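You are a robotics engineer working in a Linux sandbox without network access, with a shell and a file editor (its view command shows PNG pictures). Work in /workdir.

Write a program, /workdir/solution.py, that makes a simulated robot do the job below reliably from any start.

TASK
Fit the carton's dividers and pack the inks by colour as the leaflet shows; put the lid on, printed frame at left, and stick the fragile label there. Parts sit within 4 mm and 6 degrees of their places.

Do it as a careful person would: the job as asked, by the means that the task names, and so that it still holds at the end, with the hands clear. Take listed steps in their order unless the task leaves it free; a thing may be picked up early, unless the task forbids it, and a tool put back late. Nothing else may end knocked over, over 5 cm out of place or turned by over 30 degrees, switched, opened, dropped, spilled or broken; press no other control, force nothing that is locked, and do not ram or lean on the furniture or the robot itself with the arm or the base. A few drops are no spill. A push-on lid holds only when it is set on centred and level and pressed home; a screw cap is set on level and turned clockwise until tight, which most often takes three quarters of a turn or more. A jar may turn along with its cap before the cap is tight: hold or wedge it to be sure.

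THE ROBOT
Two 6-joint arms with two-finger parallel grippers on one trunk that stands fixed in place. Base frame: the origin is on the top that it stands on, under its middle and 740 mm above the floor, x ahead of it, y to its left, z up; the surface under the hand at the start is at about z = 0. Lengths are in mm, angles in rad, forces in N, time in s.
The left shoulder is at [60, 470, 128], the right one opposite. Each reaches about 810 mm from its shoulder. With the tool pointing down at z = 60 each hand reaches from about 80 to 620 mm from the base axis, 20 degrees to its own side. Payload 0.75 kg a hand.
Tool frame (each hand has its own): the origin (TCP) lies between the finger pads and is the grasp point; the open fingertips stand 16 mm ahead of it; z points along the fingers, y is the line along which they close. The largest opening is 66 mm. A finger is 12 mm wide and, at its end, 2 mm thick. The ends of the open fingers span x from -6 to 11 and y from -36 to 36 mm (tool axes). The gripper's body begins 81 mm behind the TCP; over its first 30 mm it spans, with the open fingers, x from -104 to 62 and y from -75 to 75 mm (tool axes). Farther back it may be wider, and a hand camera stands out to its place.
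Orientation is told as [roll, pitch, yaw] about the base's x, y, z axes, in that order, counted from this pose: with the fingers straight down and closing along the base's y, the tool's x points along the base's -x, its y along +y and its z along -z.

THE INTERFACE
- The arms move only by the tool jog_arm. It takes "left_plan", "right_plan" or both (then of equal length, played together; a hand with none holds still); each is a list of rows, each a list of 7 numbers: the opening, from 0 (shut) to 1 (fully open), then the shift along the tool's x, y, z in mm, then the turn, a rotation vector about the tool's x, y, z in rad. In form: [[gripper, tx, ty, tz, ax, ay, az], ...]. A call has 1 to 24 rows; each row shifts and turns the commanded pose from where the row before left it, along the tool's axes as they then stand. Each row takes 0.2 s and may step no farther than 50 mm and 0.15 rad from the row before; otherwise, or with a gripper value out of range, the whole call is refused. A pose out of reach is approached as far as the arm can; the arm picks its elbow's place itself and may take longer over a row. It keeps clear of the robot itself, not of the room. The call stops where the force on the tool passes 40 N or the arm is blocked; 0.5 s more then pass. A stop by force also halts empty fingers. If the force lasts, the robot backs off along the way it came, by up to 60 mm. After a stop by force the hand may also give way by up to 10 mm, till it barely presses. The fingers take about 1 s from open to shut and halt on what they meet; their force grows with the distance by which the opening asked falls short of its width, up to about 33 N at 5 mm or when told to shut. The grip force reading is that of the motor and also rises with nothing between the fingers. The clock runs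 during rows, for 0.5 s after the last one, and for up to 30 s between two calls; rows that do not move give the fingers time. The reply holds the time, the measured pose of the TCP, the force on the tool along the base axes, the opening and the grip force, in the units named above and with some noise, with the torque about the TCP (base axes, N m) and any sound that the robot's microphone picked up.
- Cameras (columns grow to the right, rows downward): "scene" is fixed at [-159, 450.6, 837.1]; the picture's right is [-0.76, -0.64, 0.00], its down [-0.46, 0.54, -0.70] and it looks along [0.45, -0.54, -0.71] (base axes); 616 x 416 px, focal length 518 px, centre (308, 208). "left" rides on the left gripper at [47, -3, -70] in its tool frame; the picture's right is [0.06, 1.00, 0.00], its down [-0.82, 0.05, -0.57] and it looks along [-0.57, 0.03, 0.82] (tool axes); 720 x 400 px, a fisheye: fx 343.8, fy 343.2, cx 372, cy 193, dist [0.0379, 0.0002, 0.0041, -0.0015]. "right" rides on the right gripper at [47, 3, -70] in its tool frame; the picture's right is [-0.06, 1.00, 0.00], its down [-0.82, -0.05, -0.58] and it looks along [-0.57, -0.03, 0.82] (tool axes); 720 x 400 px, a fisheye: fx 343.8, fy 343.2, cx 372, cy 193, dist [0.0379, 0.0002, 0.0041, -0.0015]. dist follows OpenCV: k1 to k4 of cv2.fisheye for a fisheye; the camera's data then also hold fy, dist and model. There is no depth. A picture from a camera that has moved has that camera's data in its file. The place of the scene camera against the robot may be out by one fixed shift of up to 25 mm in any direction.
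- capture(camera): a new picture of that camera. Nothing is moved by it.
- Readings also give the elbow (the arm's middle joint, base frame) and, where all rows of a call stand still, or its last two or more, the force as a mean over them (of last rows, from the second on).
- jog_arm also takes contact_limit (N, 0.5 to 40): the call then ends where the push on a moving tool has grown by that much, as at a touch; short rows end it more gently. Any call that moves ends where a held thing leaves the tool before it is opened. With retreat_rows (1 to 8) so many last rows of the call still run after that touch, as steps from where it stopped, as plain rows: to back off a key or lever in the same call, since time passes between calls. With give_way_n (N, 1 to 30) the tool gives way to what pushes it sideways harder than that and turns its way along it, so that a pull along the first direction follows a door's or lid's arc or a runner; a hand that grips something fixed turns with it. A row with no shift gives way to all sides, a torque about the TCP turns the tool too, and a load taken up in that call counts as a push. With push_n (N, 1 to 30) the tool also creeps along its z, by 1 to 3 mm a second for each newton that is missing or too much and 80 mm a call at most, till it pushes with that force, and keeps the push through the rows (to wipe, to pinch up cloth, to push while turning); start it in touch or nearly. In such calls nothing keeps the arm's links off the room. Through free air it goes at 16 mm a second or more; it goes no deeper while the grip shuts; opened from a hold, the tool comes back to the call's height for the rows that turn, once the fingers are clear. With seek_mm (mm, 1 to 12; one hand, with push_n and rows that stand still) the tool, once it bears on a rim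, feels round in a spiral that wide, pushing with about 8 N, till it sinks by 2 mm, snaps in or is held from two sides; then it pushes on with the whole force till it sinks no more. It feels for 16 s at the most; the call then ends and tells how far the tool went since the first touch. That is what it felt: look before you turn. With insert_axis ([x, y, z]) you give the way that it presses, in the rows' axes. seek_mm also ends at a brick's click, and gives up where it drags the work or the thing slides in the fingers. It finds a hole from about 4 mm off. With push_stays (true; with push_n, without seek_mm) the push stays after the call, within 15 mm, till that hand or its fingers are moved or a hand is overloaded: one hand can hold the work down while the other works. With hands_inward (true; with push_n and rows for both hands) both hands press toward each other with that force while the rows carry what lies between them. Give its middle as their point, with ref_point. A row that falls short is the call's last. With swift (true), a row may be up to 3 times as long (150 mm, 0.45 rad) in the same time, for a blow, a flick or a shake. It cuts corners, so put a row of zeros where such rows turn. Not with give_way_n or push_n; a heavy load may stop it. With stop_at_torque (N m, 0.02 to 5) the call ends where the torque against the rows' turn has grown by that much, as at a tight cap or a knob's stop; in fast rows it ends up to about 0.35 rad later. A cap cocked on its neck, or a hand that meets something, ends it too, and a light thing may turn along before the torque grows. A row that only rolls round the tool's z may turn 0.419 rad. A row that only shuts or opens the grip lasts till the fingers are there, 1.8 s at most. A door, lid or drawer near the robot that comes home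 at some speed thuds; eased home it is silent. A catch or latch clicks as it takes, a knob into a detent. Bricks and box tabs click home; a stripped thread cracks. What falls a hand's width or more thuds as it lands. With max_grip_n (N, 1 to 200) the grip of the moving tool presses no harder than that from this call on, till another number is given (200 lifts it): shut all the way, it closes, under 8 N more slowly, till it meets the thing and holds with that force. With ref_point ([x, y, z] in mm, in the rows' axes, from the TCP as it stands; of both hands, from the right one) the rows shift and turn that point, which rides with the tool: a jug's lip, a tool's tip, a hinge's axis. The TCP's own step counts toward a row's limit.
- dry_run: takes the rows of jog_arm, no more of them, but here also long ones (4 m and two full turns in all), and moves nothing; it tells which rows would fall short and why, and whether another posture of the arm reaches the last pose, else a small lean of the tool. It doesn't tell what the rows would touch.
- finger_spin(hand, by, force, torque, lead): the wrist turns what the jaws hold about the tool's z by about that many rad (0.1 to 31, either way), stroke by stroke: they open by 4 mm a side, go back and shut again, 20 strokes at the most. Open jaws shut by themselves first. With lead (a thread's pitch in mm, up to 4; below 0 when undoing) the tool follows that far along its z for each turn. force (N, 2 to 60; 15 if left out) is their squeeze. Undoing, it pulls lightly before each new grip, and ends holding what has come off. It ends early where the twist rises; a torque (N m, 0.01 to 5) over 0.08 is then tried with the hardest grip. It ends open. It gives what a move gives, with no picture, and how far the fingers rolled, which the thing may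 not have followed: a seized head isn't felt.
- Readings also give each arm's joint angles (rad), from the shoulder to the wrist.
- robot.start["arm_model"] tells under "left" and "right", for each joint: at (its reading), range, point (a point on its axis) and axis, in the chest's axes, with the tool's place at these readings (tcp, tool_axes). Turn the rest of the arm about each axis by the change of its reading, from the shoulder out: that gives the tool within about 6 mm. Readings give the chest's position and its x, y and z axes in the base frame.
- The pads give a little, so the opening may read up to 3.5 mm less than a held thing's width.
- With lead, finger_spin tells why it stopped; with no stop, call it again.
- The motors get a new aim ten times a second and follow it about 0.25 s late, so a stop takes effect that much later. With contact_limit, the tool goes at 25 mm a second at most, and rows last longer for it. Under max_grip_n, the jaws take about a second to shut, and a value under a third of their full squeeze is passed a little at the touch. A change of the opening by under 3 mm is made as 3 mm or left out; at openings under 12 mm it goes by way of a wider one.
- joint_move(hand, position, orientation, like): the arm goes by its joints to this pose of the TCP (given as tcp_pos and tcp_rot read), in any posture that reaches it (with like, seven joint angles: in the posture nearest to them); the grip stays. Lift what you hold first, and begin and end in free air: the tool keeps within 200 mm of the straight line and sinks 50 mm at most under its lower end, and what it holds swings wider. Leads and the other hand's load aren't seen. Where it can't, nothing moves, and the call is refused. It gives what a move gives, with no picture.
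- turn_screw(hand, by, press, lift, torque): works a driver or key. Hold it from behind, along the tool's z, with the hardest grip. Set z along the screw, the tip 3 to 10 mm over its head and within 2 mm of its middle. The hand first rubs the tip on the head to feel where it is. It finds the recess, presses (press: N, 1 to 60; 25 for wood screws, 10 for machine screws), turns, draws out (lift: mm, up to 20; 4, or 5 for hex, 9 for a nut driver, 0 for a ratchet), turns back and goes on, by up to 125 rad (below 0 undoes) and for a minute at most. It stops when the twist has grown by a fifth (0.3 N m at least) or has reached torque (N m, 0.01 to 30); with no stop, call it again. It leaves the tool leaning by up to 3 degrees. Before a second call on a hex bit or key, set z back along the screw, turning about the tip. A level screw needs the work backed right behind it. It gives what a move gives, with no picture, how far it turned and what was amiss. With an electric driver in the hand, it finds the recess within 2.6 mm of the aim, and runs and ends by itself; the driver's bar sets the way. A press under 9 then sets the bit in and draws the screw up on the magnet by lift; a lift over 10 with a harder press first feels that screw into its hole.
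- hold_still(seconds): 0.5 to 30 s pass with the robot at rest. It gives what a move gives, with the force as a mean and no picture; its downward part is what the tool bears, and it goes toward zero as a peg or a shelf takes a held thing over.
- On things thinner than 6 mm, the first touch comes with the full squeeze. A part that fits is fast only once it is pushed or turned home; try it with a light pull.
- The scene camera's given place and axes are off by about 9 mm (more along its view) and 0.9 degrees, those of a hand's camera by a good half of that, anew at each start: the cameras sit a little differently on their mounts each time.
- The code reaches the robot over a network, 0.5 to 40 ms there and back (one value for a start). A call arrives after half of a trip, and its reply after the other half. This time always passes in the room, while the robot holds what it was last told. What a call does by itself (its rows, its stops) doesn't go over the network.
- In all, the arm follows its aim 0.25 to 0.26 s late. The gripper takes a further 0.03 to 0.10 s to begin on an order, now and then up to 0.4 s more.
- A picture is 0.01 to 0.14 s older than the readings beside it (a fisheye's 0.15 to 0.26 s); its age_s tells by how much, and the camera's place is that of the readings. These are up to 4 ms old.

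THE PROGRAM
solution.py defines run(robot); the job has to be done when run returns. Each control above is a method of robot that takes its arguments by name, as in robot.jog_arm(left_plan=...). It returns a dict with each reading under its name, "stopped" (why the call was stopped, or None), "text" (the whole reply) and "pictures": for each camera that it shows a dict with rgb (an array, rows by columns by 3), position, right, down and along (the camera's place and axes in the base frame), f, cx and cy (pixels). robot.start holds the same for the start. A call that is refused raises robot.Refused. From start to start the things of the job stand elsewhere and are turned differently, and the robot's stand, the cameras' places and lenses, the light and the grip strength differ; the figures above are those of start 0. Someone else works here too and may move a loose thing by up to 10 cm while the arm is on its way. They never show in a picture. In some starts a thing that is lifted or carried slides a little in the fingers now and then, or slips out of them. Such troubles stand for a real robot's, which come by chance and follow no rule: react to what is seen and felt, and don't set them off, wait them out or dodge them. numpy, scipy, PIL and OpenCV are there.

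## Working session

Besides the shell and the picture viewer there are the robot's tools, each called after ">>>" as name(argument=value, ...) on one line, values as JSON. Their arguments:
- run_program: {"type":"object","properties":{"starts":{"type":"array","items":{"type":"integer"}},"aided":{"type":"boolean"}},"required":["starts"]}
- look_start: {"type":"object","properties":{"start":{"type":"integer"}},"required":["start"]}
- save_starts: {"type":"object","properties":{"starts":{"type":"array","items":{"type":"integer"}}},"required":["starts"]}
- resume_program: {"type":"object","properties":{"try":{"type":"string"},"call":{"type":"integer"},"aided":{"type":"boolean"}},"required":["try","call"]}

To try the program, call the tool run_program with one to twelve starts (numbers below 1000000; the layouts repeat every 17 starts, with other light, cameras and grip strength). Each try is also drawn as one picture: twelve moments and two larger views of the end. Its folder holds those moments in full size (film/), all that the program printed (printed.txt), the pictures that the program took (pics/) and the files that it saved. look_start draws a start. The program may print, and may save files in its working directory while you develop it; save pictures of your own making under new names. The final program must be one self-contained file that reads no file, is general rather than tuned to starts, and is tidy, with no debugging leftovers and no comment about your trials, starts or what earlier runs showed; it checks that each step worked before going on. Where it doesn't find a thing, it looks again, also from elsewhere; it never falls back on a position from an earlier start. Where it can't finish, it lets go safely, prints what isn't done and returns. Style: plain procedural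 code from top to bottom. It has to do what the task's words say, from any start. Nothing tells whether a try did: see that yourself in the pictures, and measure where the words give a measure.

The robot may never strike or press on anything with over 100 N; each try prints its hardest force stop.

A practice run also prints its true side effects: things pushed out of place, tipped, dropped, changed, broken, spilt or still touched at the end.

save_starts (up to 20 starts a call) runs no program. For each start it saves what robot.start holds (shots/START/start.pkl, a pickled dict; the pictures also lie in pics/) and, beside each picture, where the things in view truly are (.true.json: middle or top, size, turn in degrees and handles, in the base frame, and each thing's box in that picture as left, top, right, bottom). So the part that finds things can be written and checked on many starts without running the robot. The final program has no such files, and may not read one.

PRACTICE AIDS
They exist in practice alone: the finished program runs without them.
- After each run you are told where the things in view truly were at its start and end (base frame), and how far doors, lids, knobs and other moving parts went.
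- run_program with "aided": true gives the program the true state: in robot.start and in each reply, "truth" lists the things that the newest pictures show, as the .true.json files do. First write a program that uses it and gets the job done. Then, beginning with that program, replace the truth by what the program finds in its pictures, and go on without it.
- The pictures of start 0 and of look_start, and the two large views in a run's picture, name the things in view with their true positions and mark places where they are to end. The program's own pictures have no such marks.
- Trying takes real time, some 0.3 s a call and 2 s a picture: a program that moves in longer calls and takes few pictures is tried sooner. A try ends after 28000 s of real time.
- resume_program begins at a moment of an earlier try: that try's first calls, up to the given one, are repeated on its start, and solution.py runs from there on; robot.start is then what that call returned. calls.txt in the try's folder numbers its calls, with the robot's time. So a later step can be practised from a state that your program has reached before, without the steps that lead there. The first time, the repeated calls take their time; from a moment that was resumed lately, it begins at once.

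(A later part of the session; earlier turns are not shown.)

View /tmp/sheet_118.png

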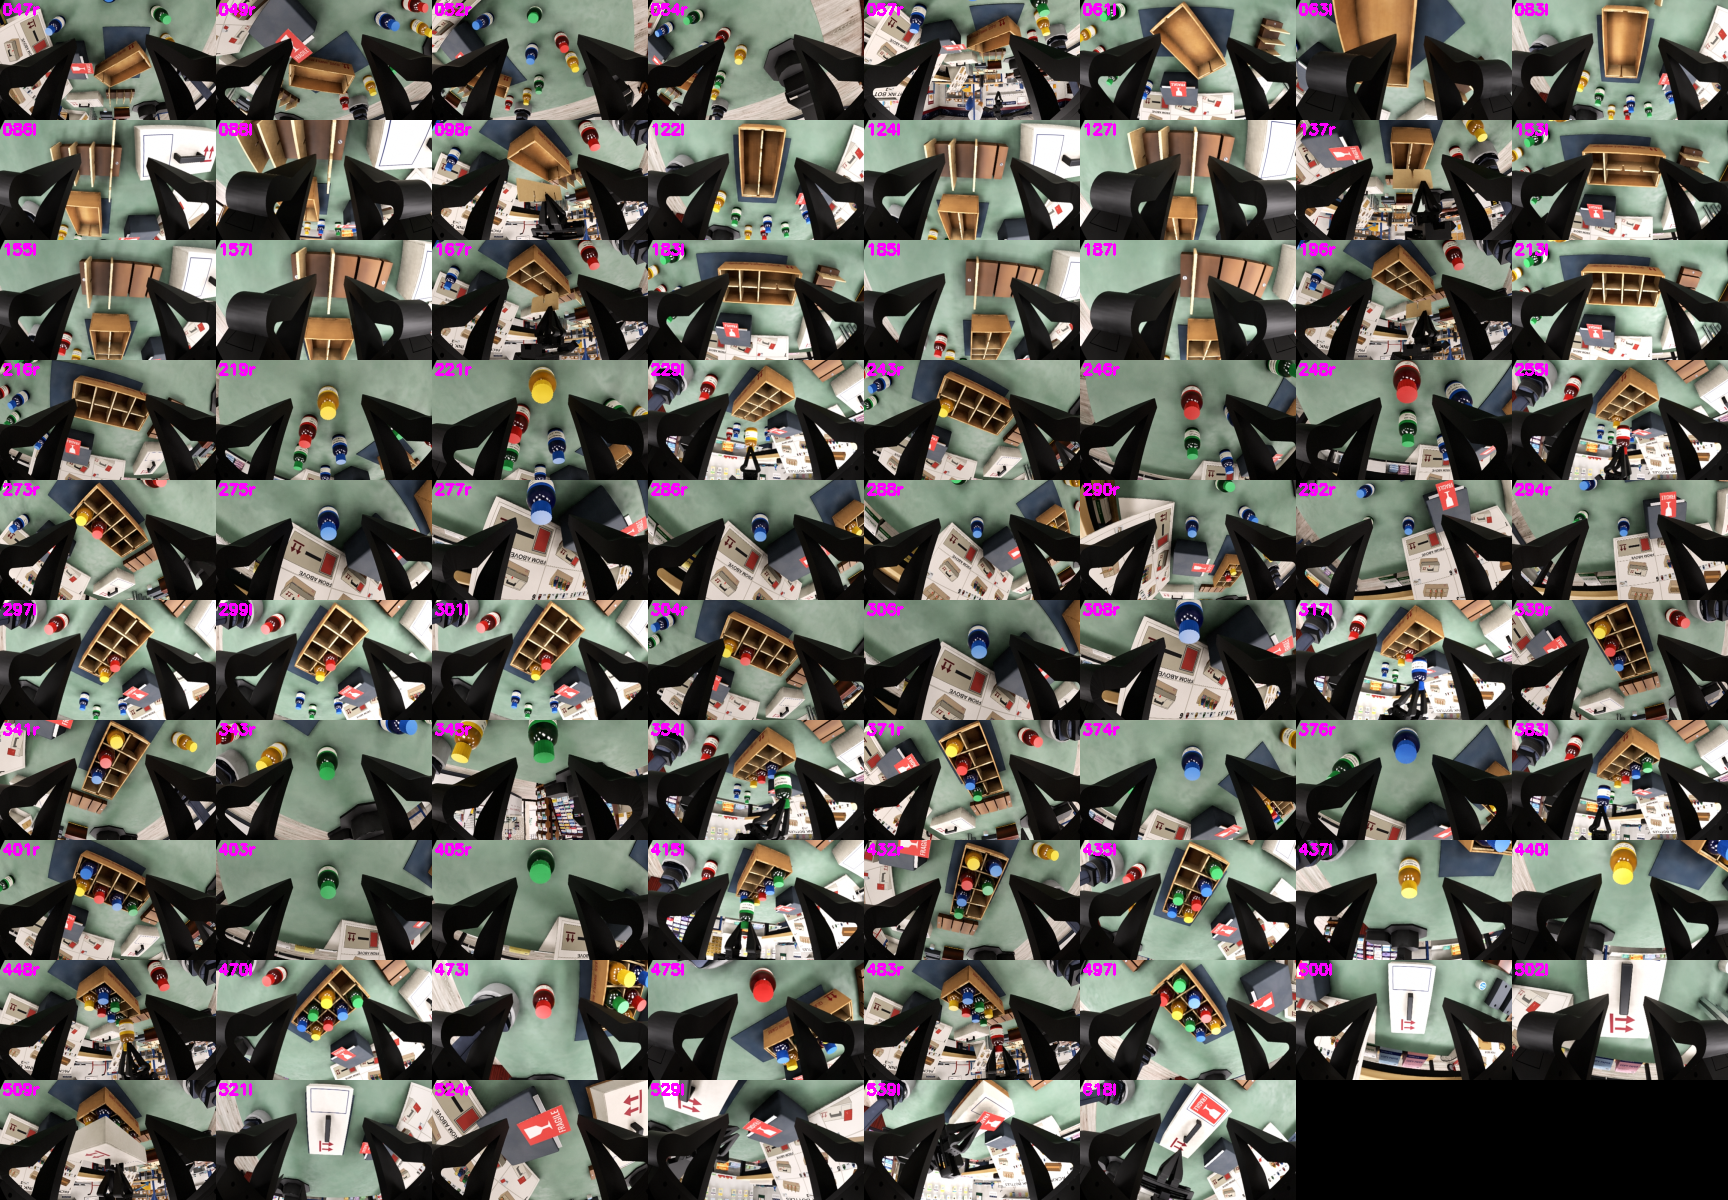

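View /tmp/sheet_116.png

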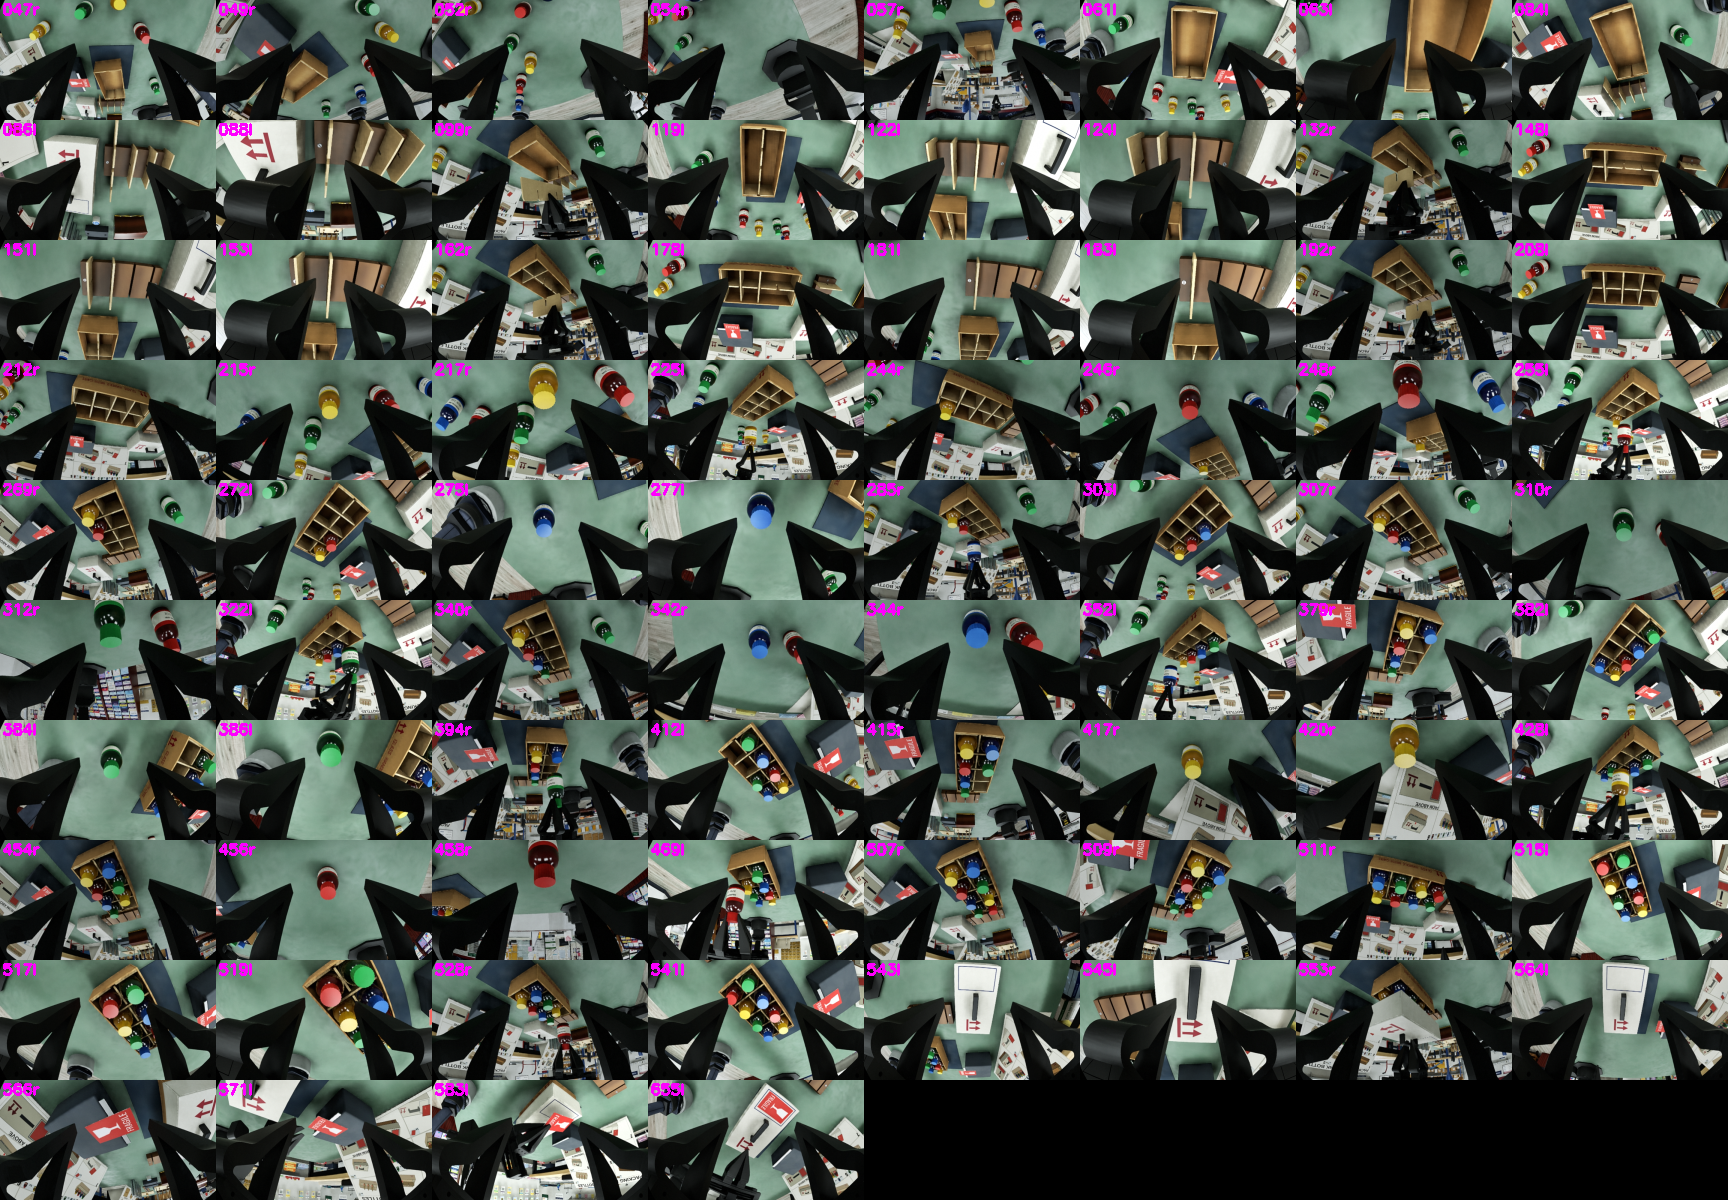

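View /tmp/sheet_124.png

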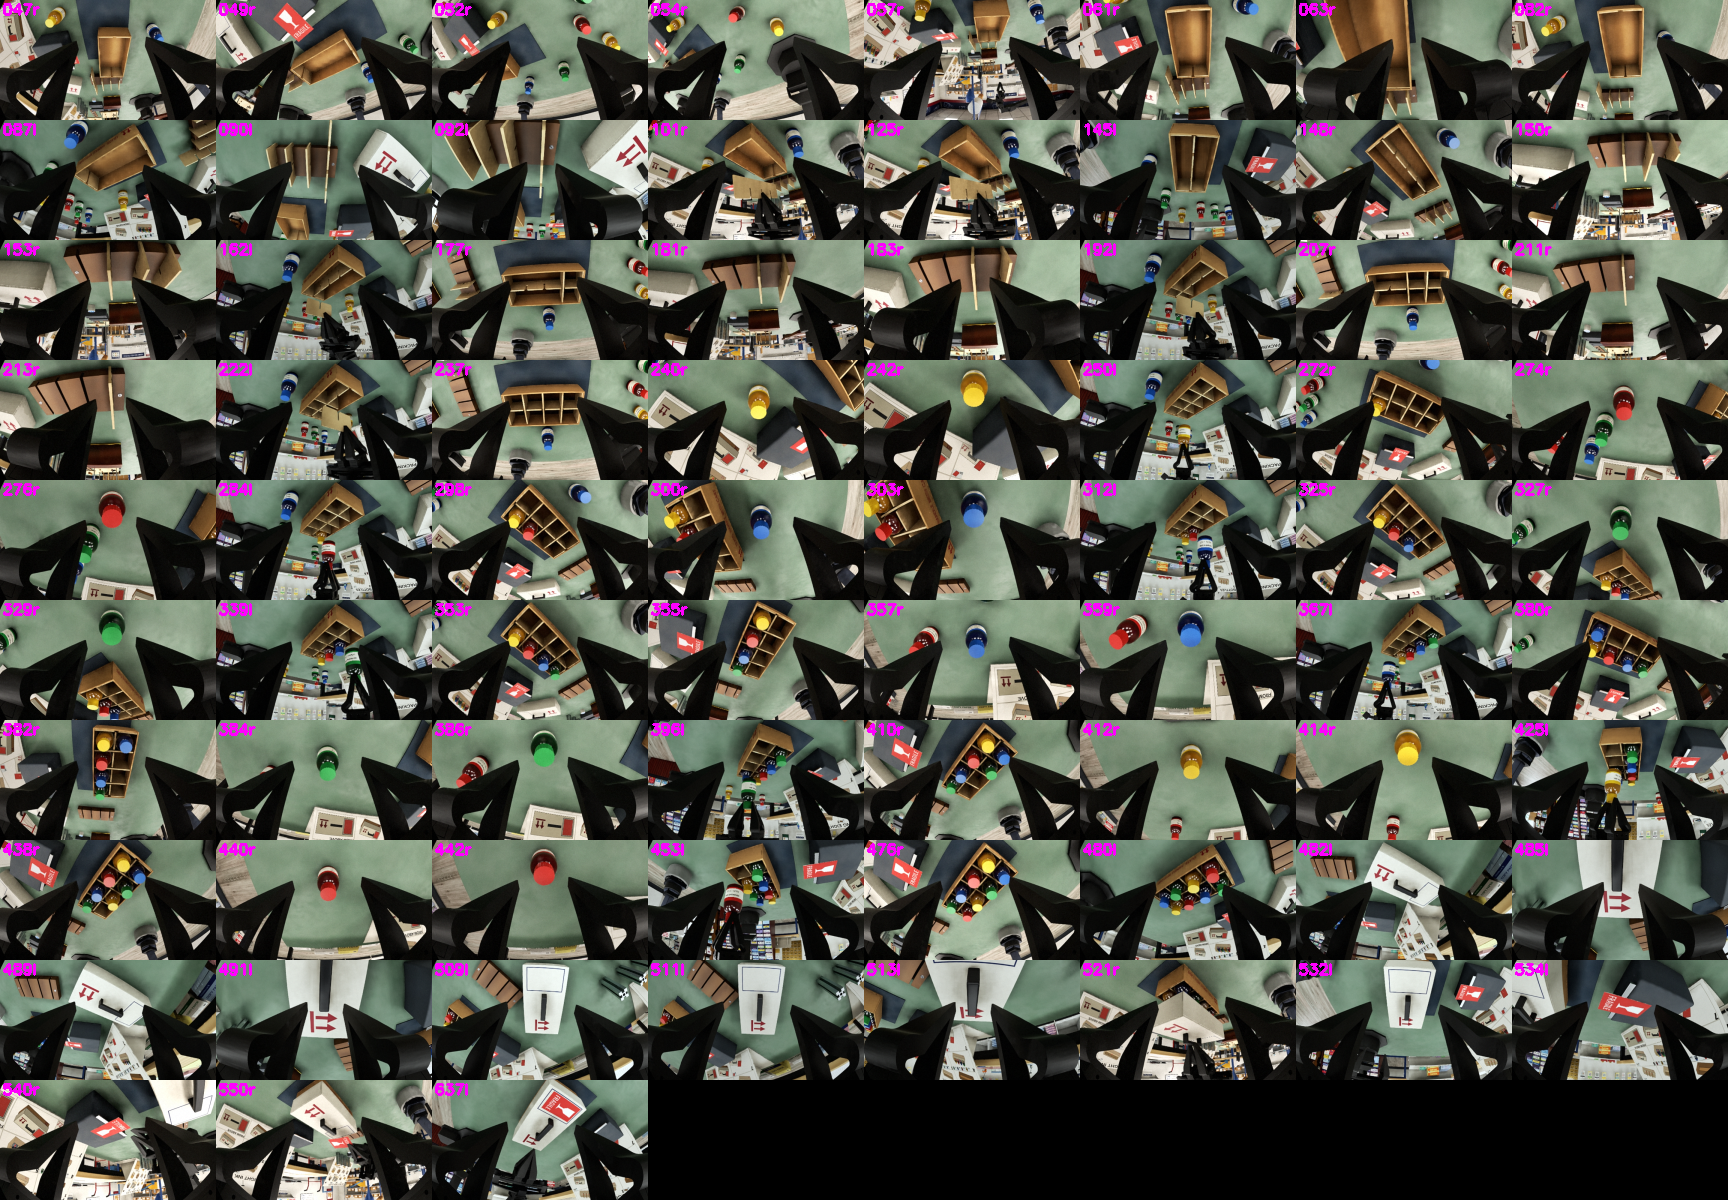

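View /tmp/sheet_117.png

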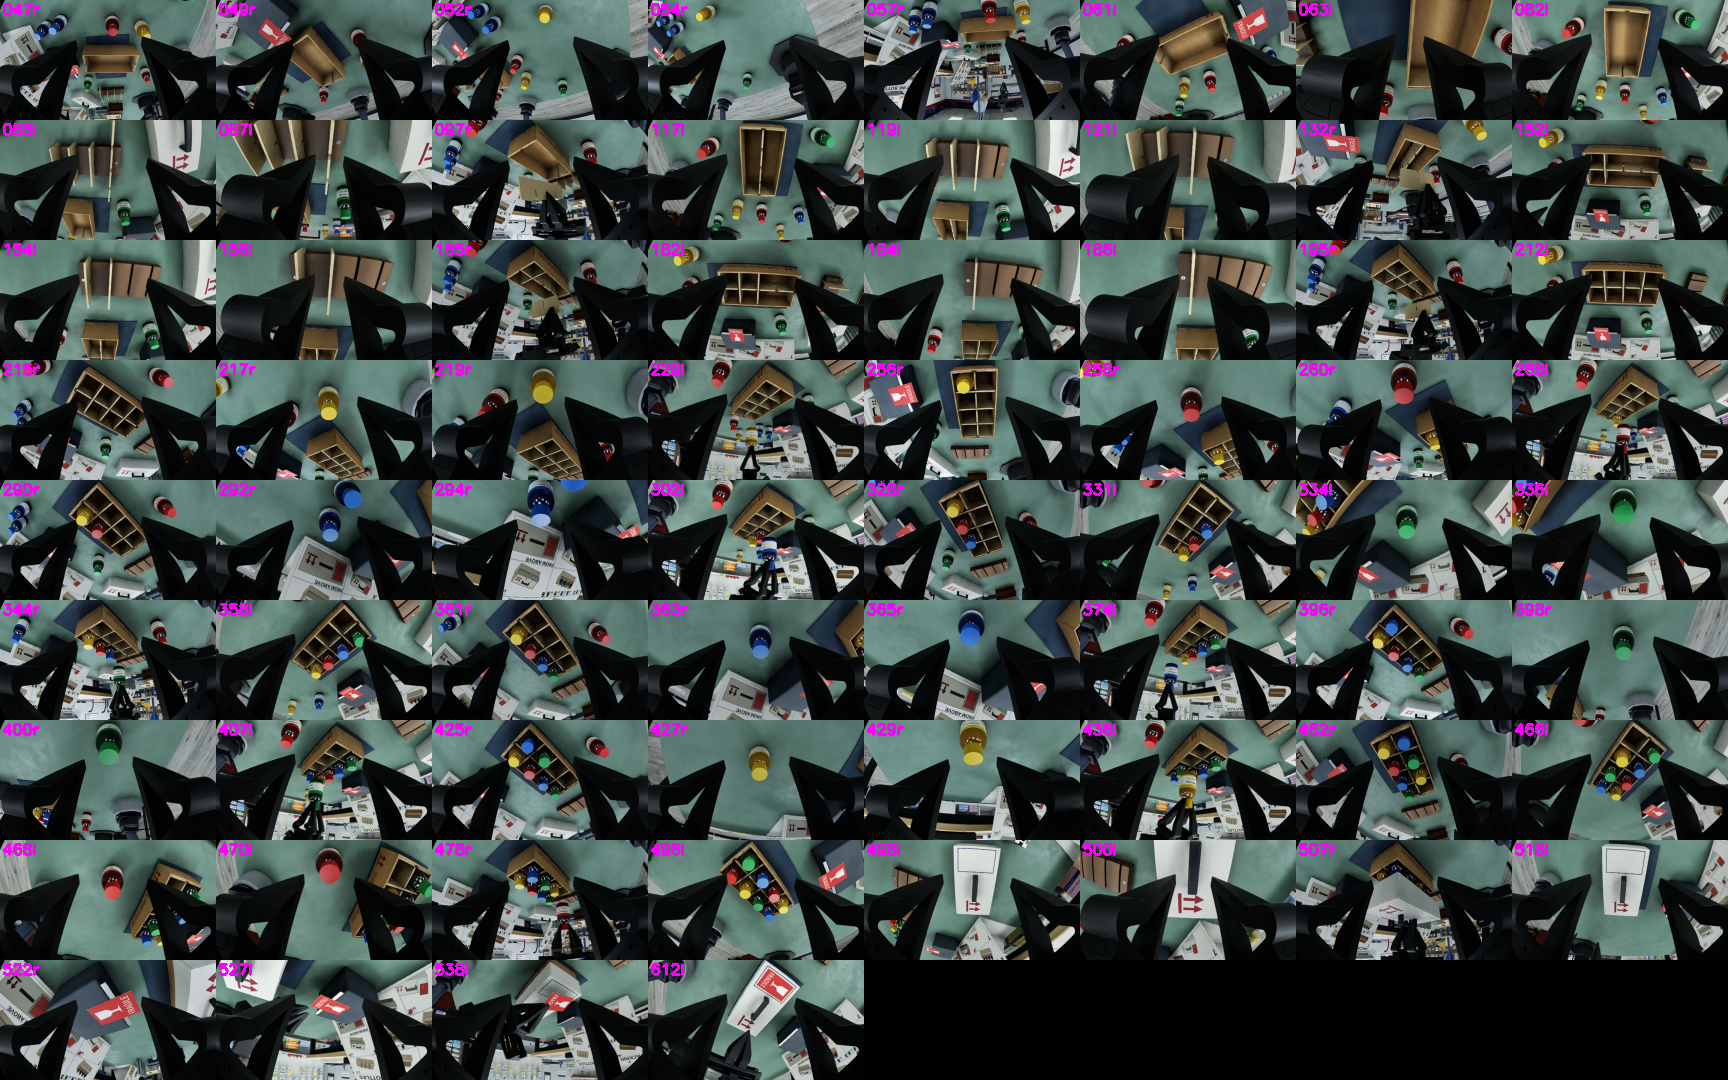

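View /tmp/sheet_120.png

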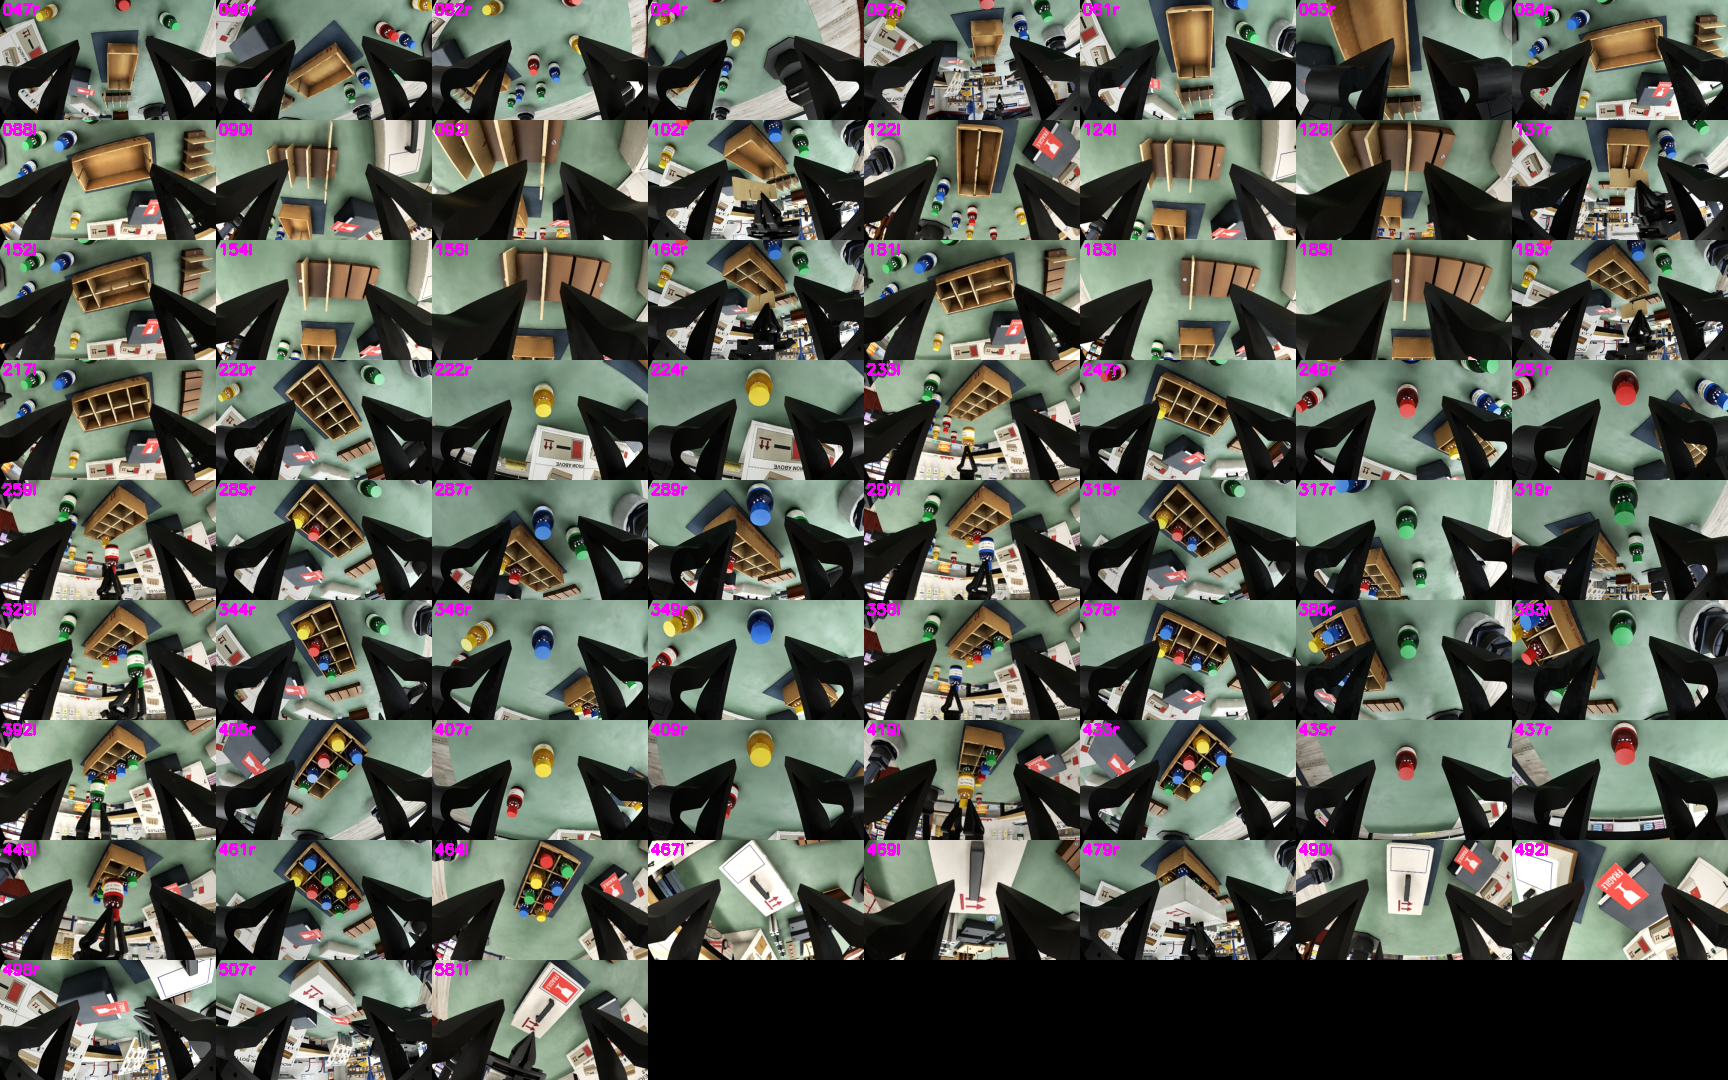

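View /tmp/sheet_121.png

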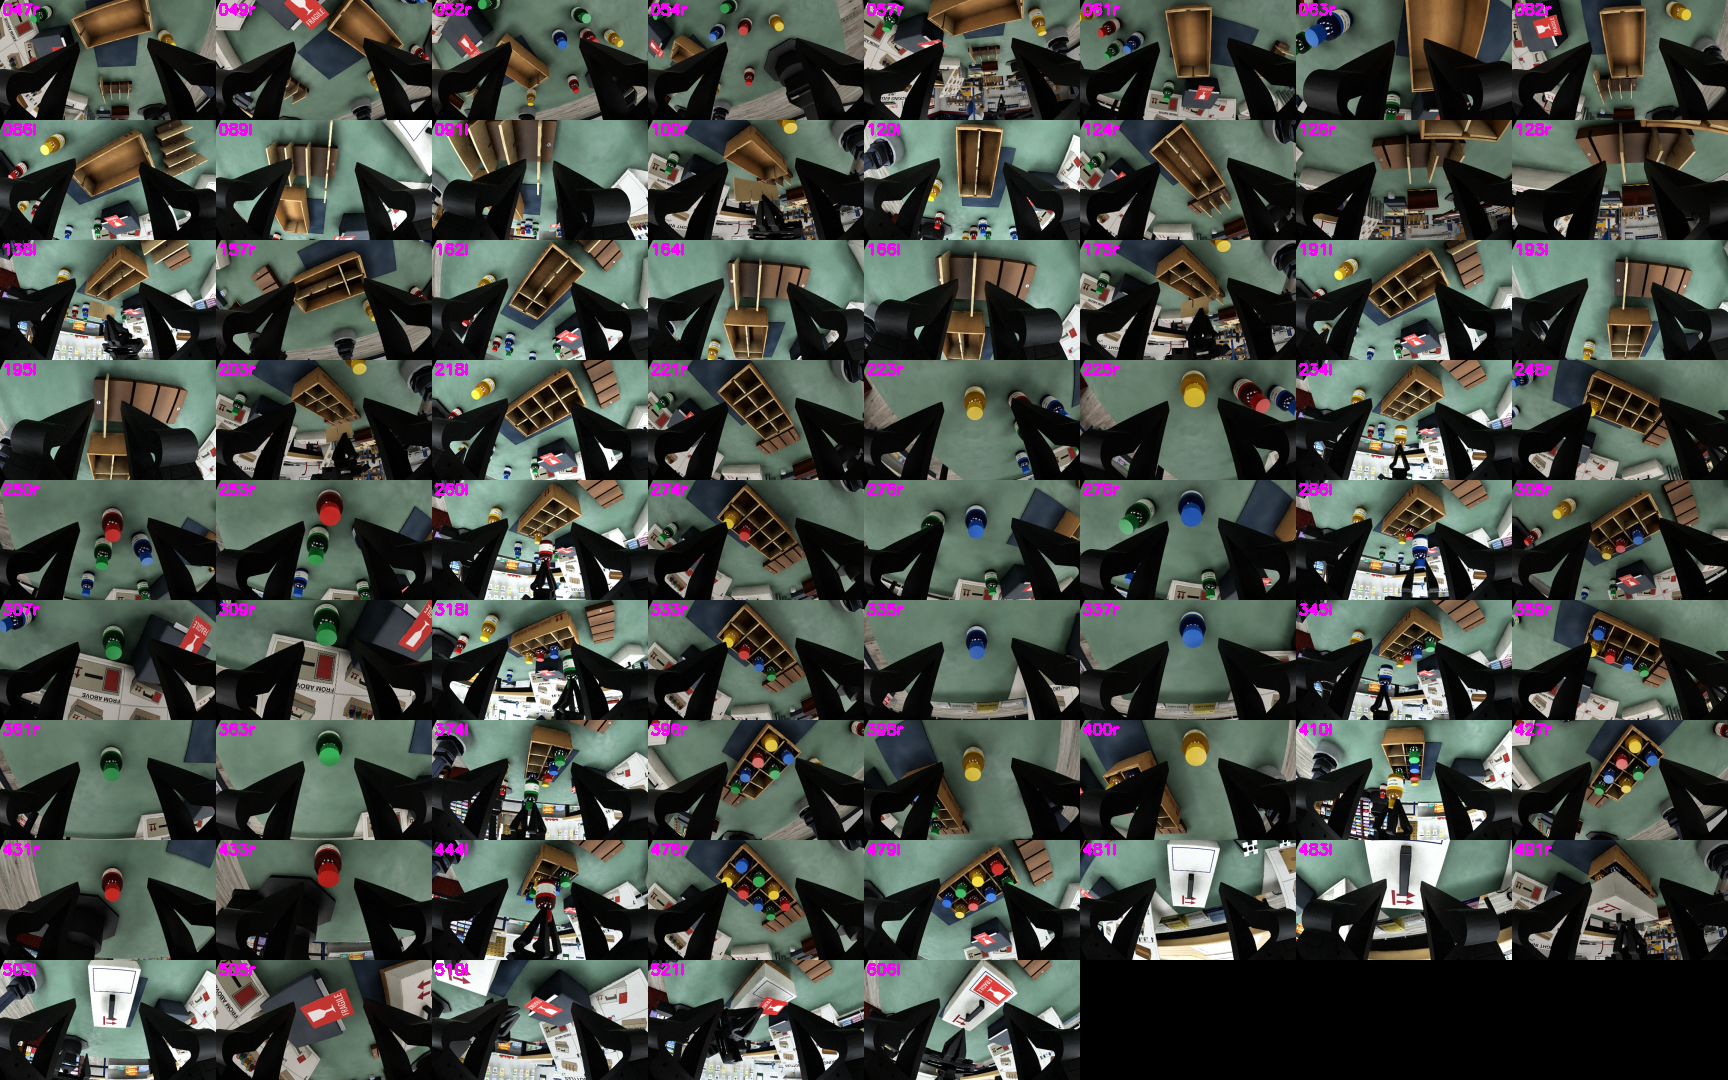

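View /tmp/sheet_123.png

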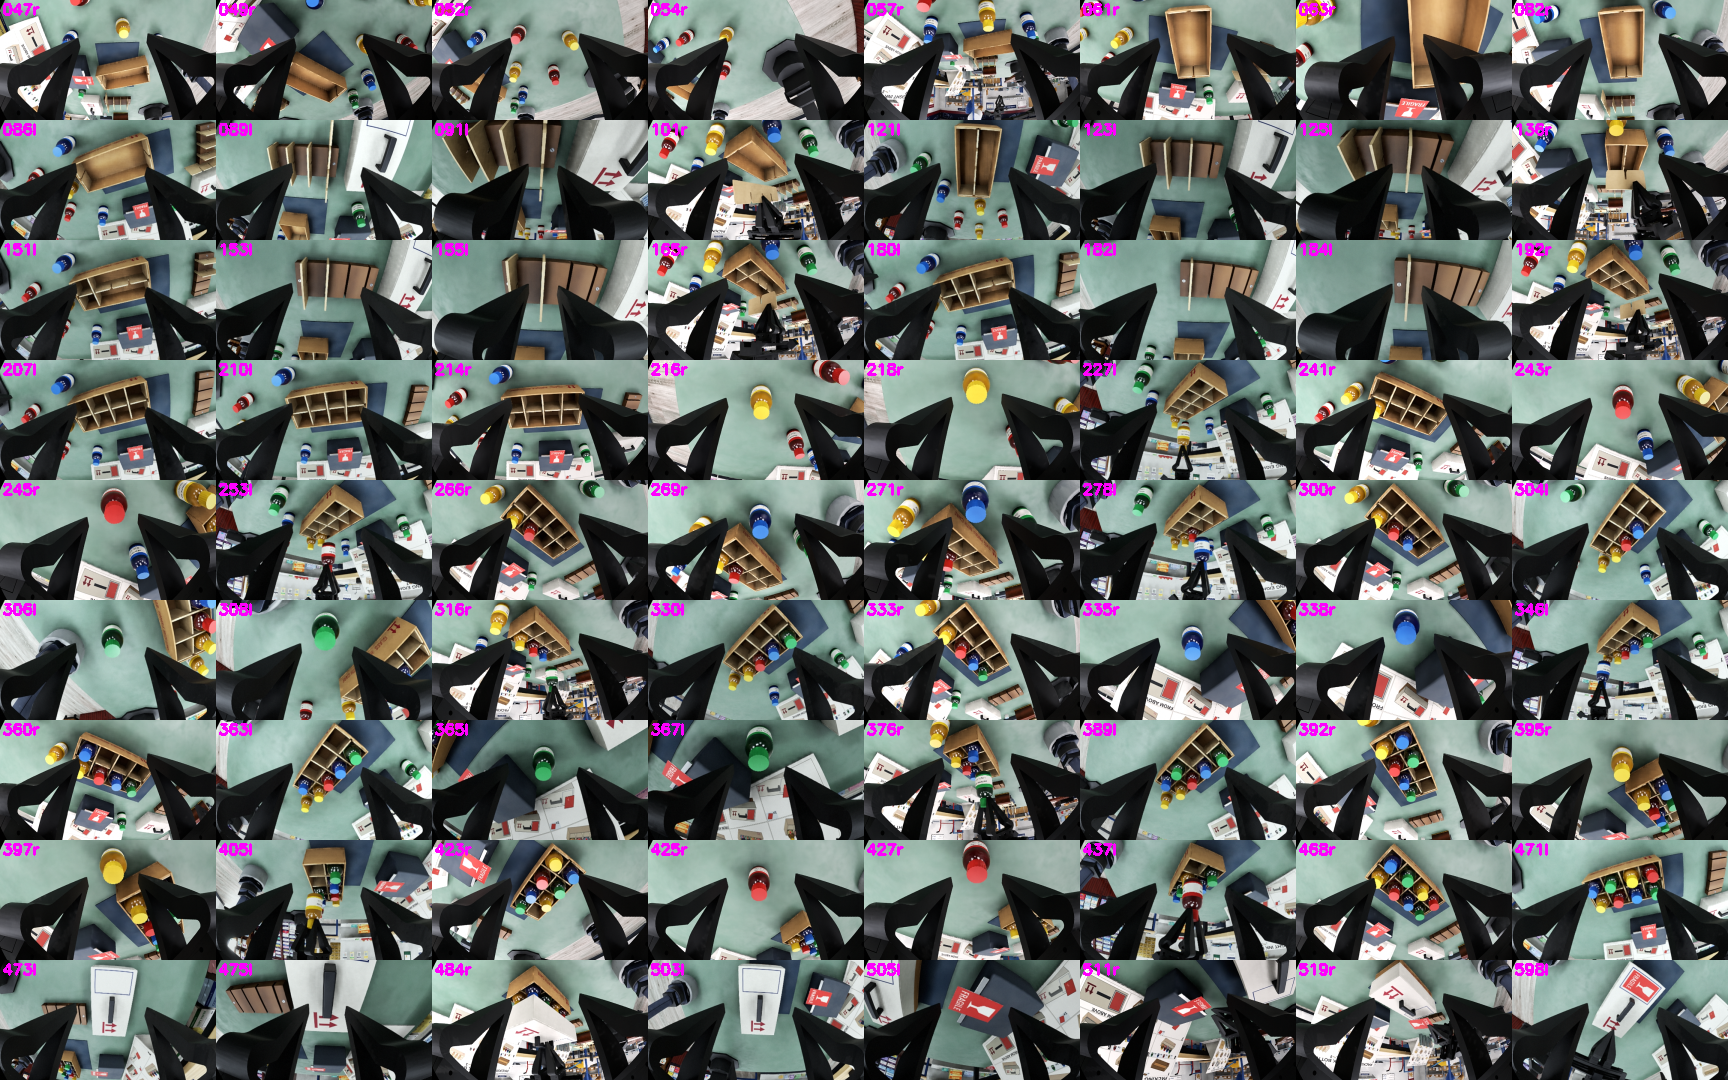

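View /tmp/sheet_126.png

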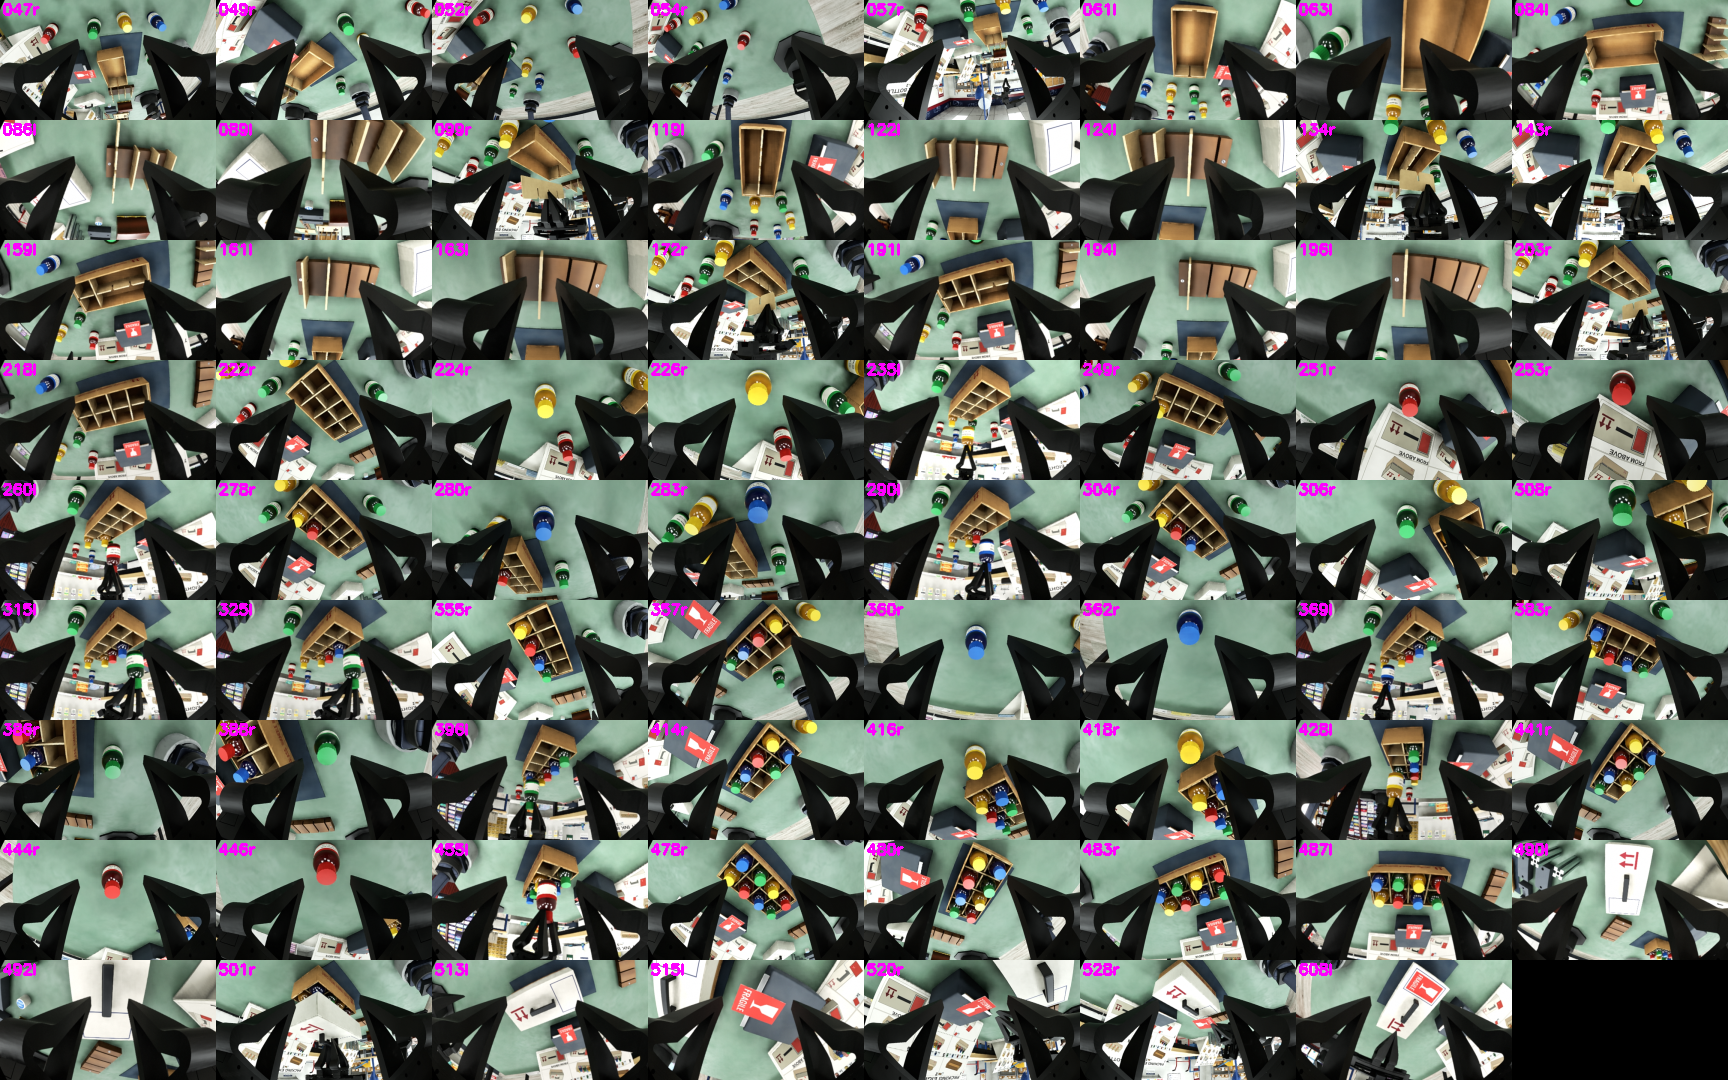

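View /tmp/sheet_127.png

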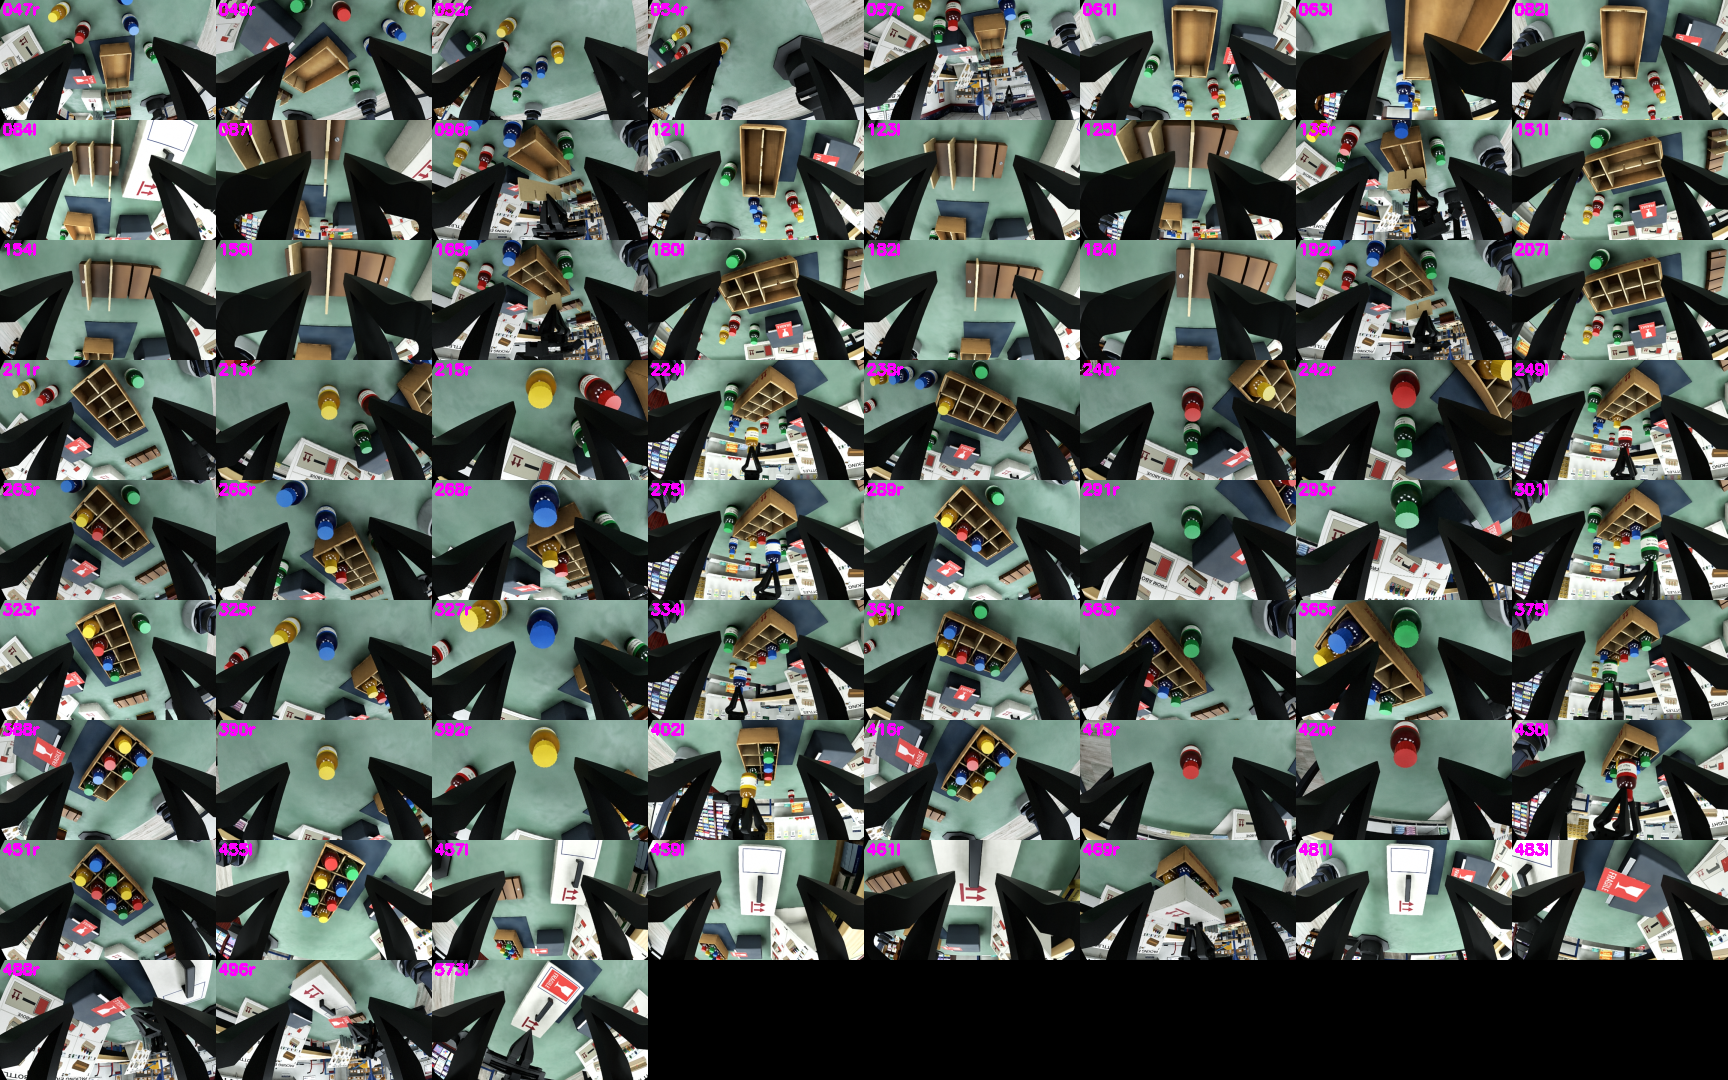

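```bash
cd /workdir; cmp solution.py runs/043_start127/solution.py && echo "same as the tried one"; grep -n -i "open(\|pickle\|imwrite\|imread\|truth\|np.save\|np.load" solution.py; python3 - <<'E'
import numpy as np
T={116:((276,75,-93),(277,74,-93),(280,141,-94)),117:((283,46,-90),(282,44,-90),(282,110,-91)),118:((256,29,-91),(257,28,-91),(259,95,-92)),119:((275,46,-93),(276,44,-93),(280,111,-93)),120:((286,-22,-90),(287,-23,-90),(286,42,-90)),121:((280,-44,-90),(280,-45,-90),(283,21,-90)),122:((280,-23,-93),(281,-24,-93),(284,42,-94)),123:((268,-25,-91),(268,-26,-91),(269,41,-91)),124:((271,-122,-91),(270,-123,-91),(273,-55,-92)),125:((272,47,-93),(273,46,-93),(278,114,-93)),126:((264,-18,-90),(264,-20,-90),(264,46,-89)),127:((268,-21,-92),(268,-23,-92),(271,45,-92))}
for s,(c,l,b) in T.items():
    a=np.radians(l[2]);t=np.array(l[:2])-66.2*np.array([np.cos(a),np.sin(a)])
    print(s,'lid %.1f'%np.hypot(c[0]-l[0],c[1]-l[1]),'label %.1f'%np.linalg.norm(t-b[:2]),'turn',b[2]-l[2])
E
```

```text
same as the tried one
116 lid 1.4 label 1.0 turn -1
117 lid 2.2 label 0.2 turn -1
118 lid 1.4 label 1.2 turn -1
119 lid 2.2 label 1.0 turn 0
120 lid 1.4 label 1.6 turn 0
121 lid 1.0 label 3.0 turn 0
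122 lid 1.4 label 0.5 turn -1
123 lid 1.0 label 0.8 turn 0
124 lid 1.4 label 2.6 turn -1
125 lid 1.4 label 2.4 turn 0
126 lid 2.0 label 0.2 turn 1
127 lid 2.0 label 2.0 turn 0
```

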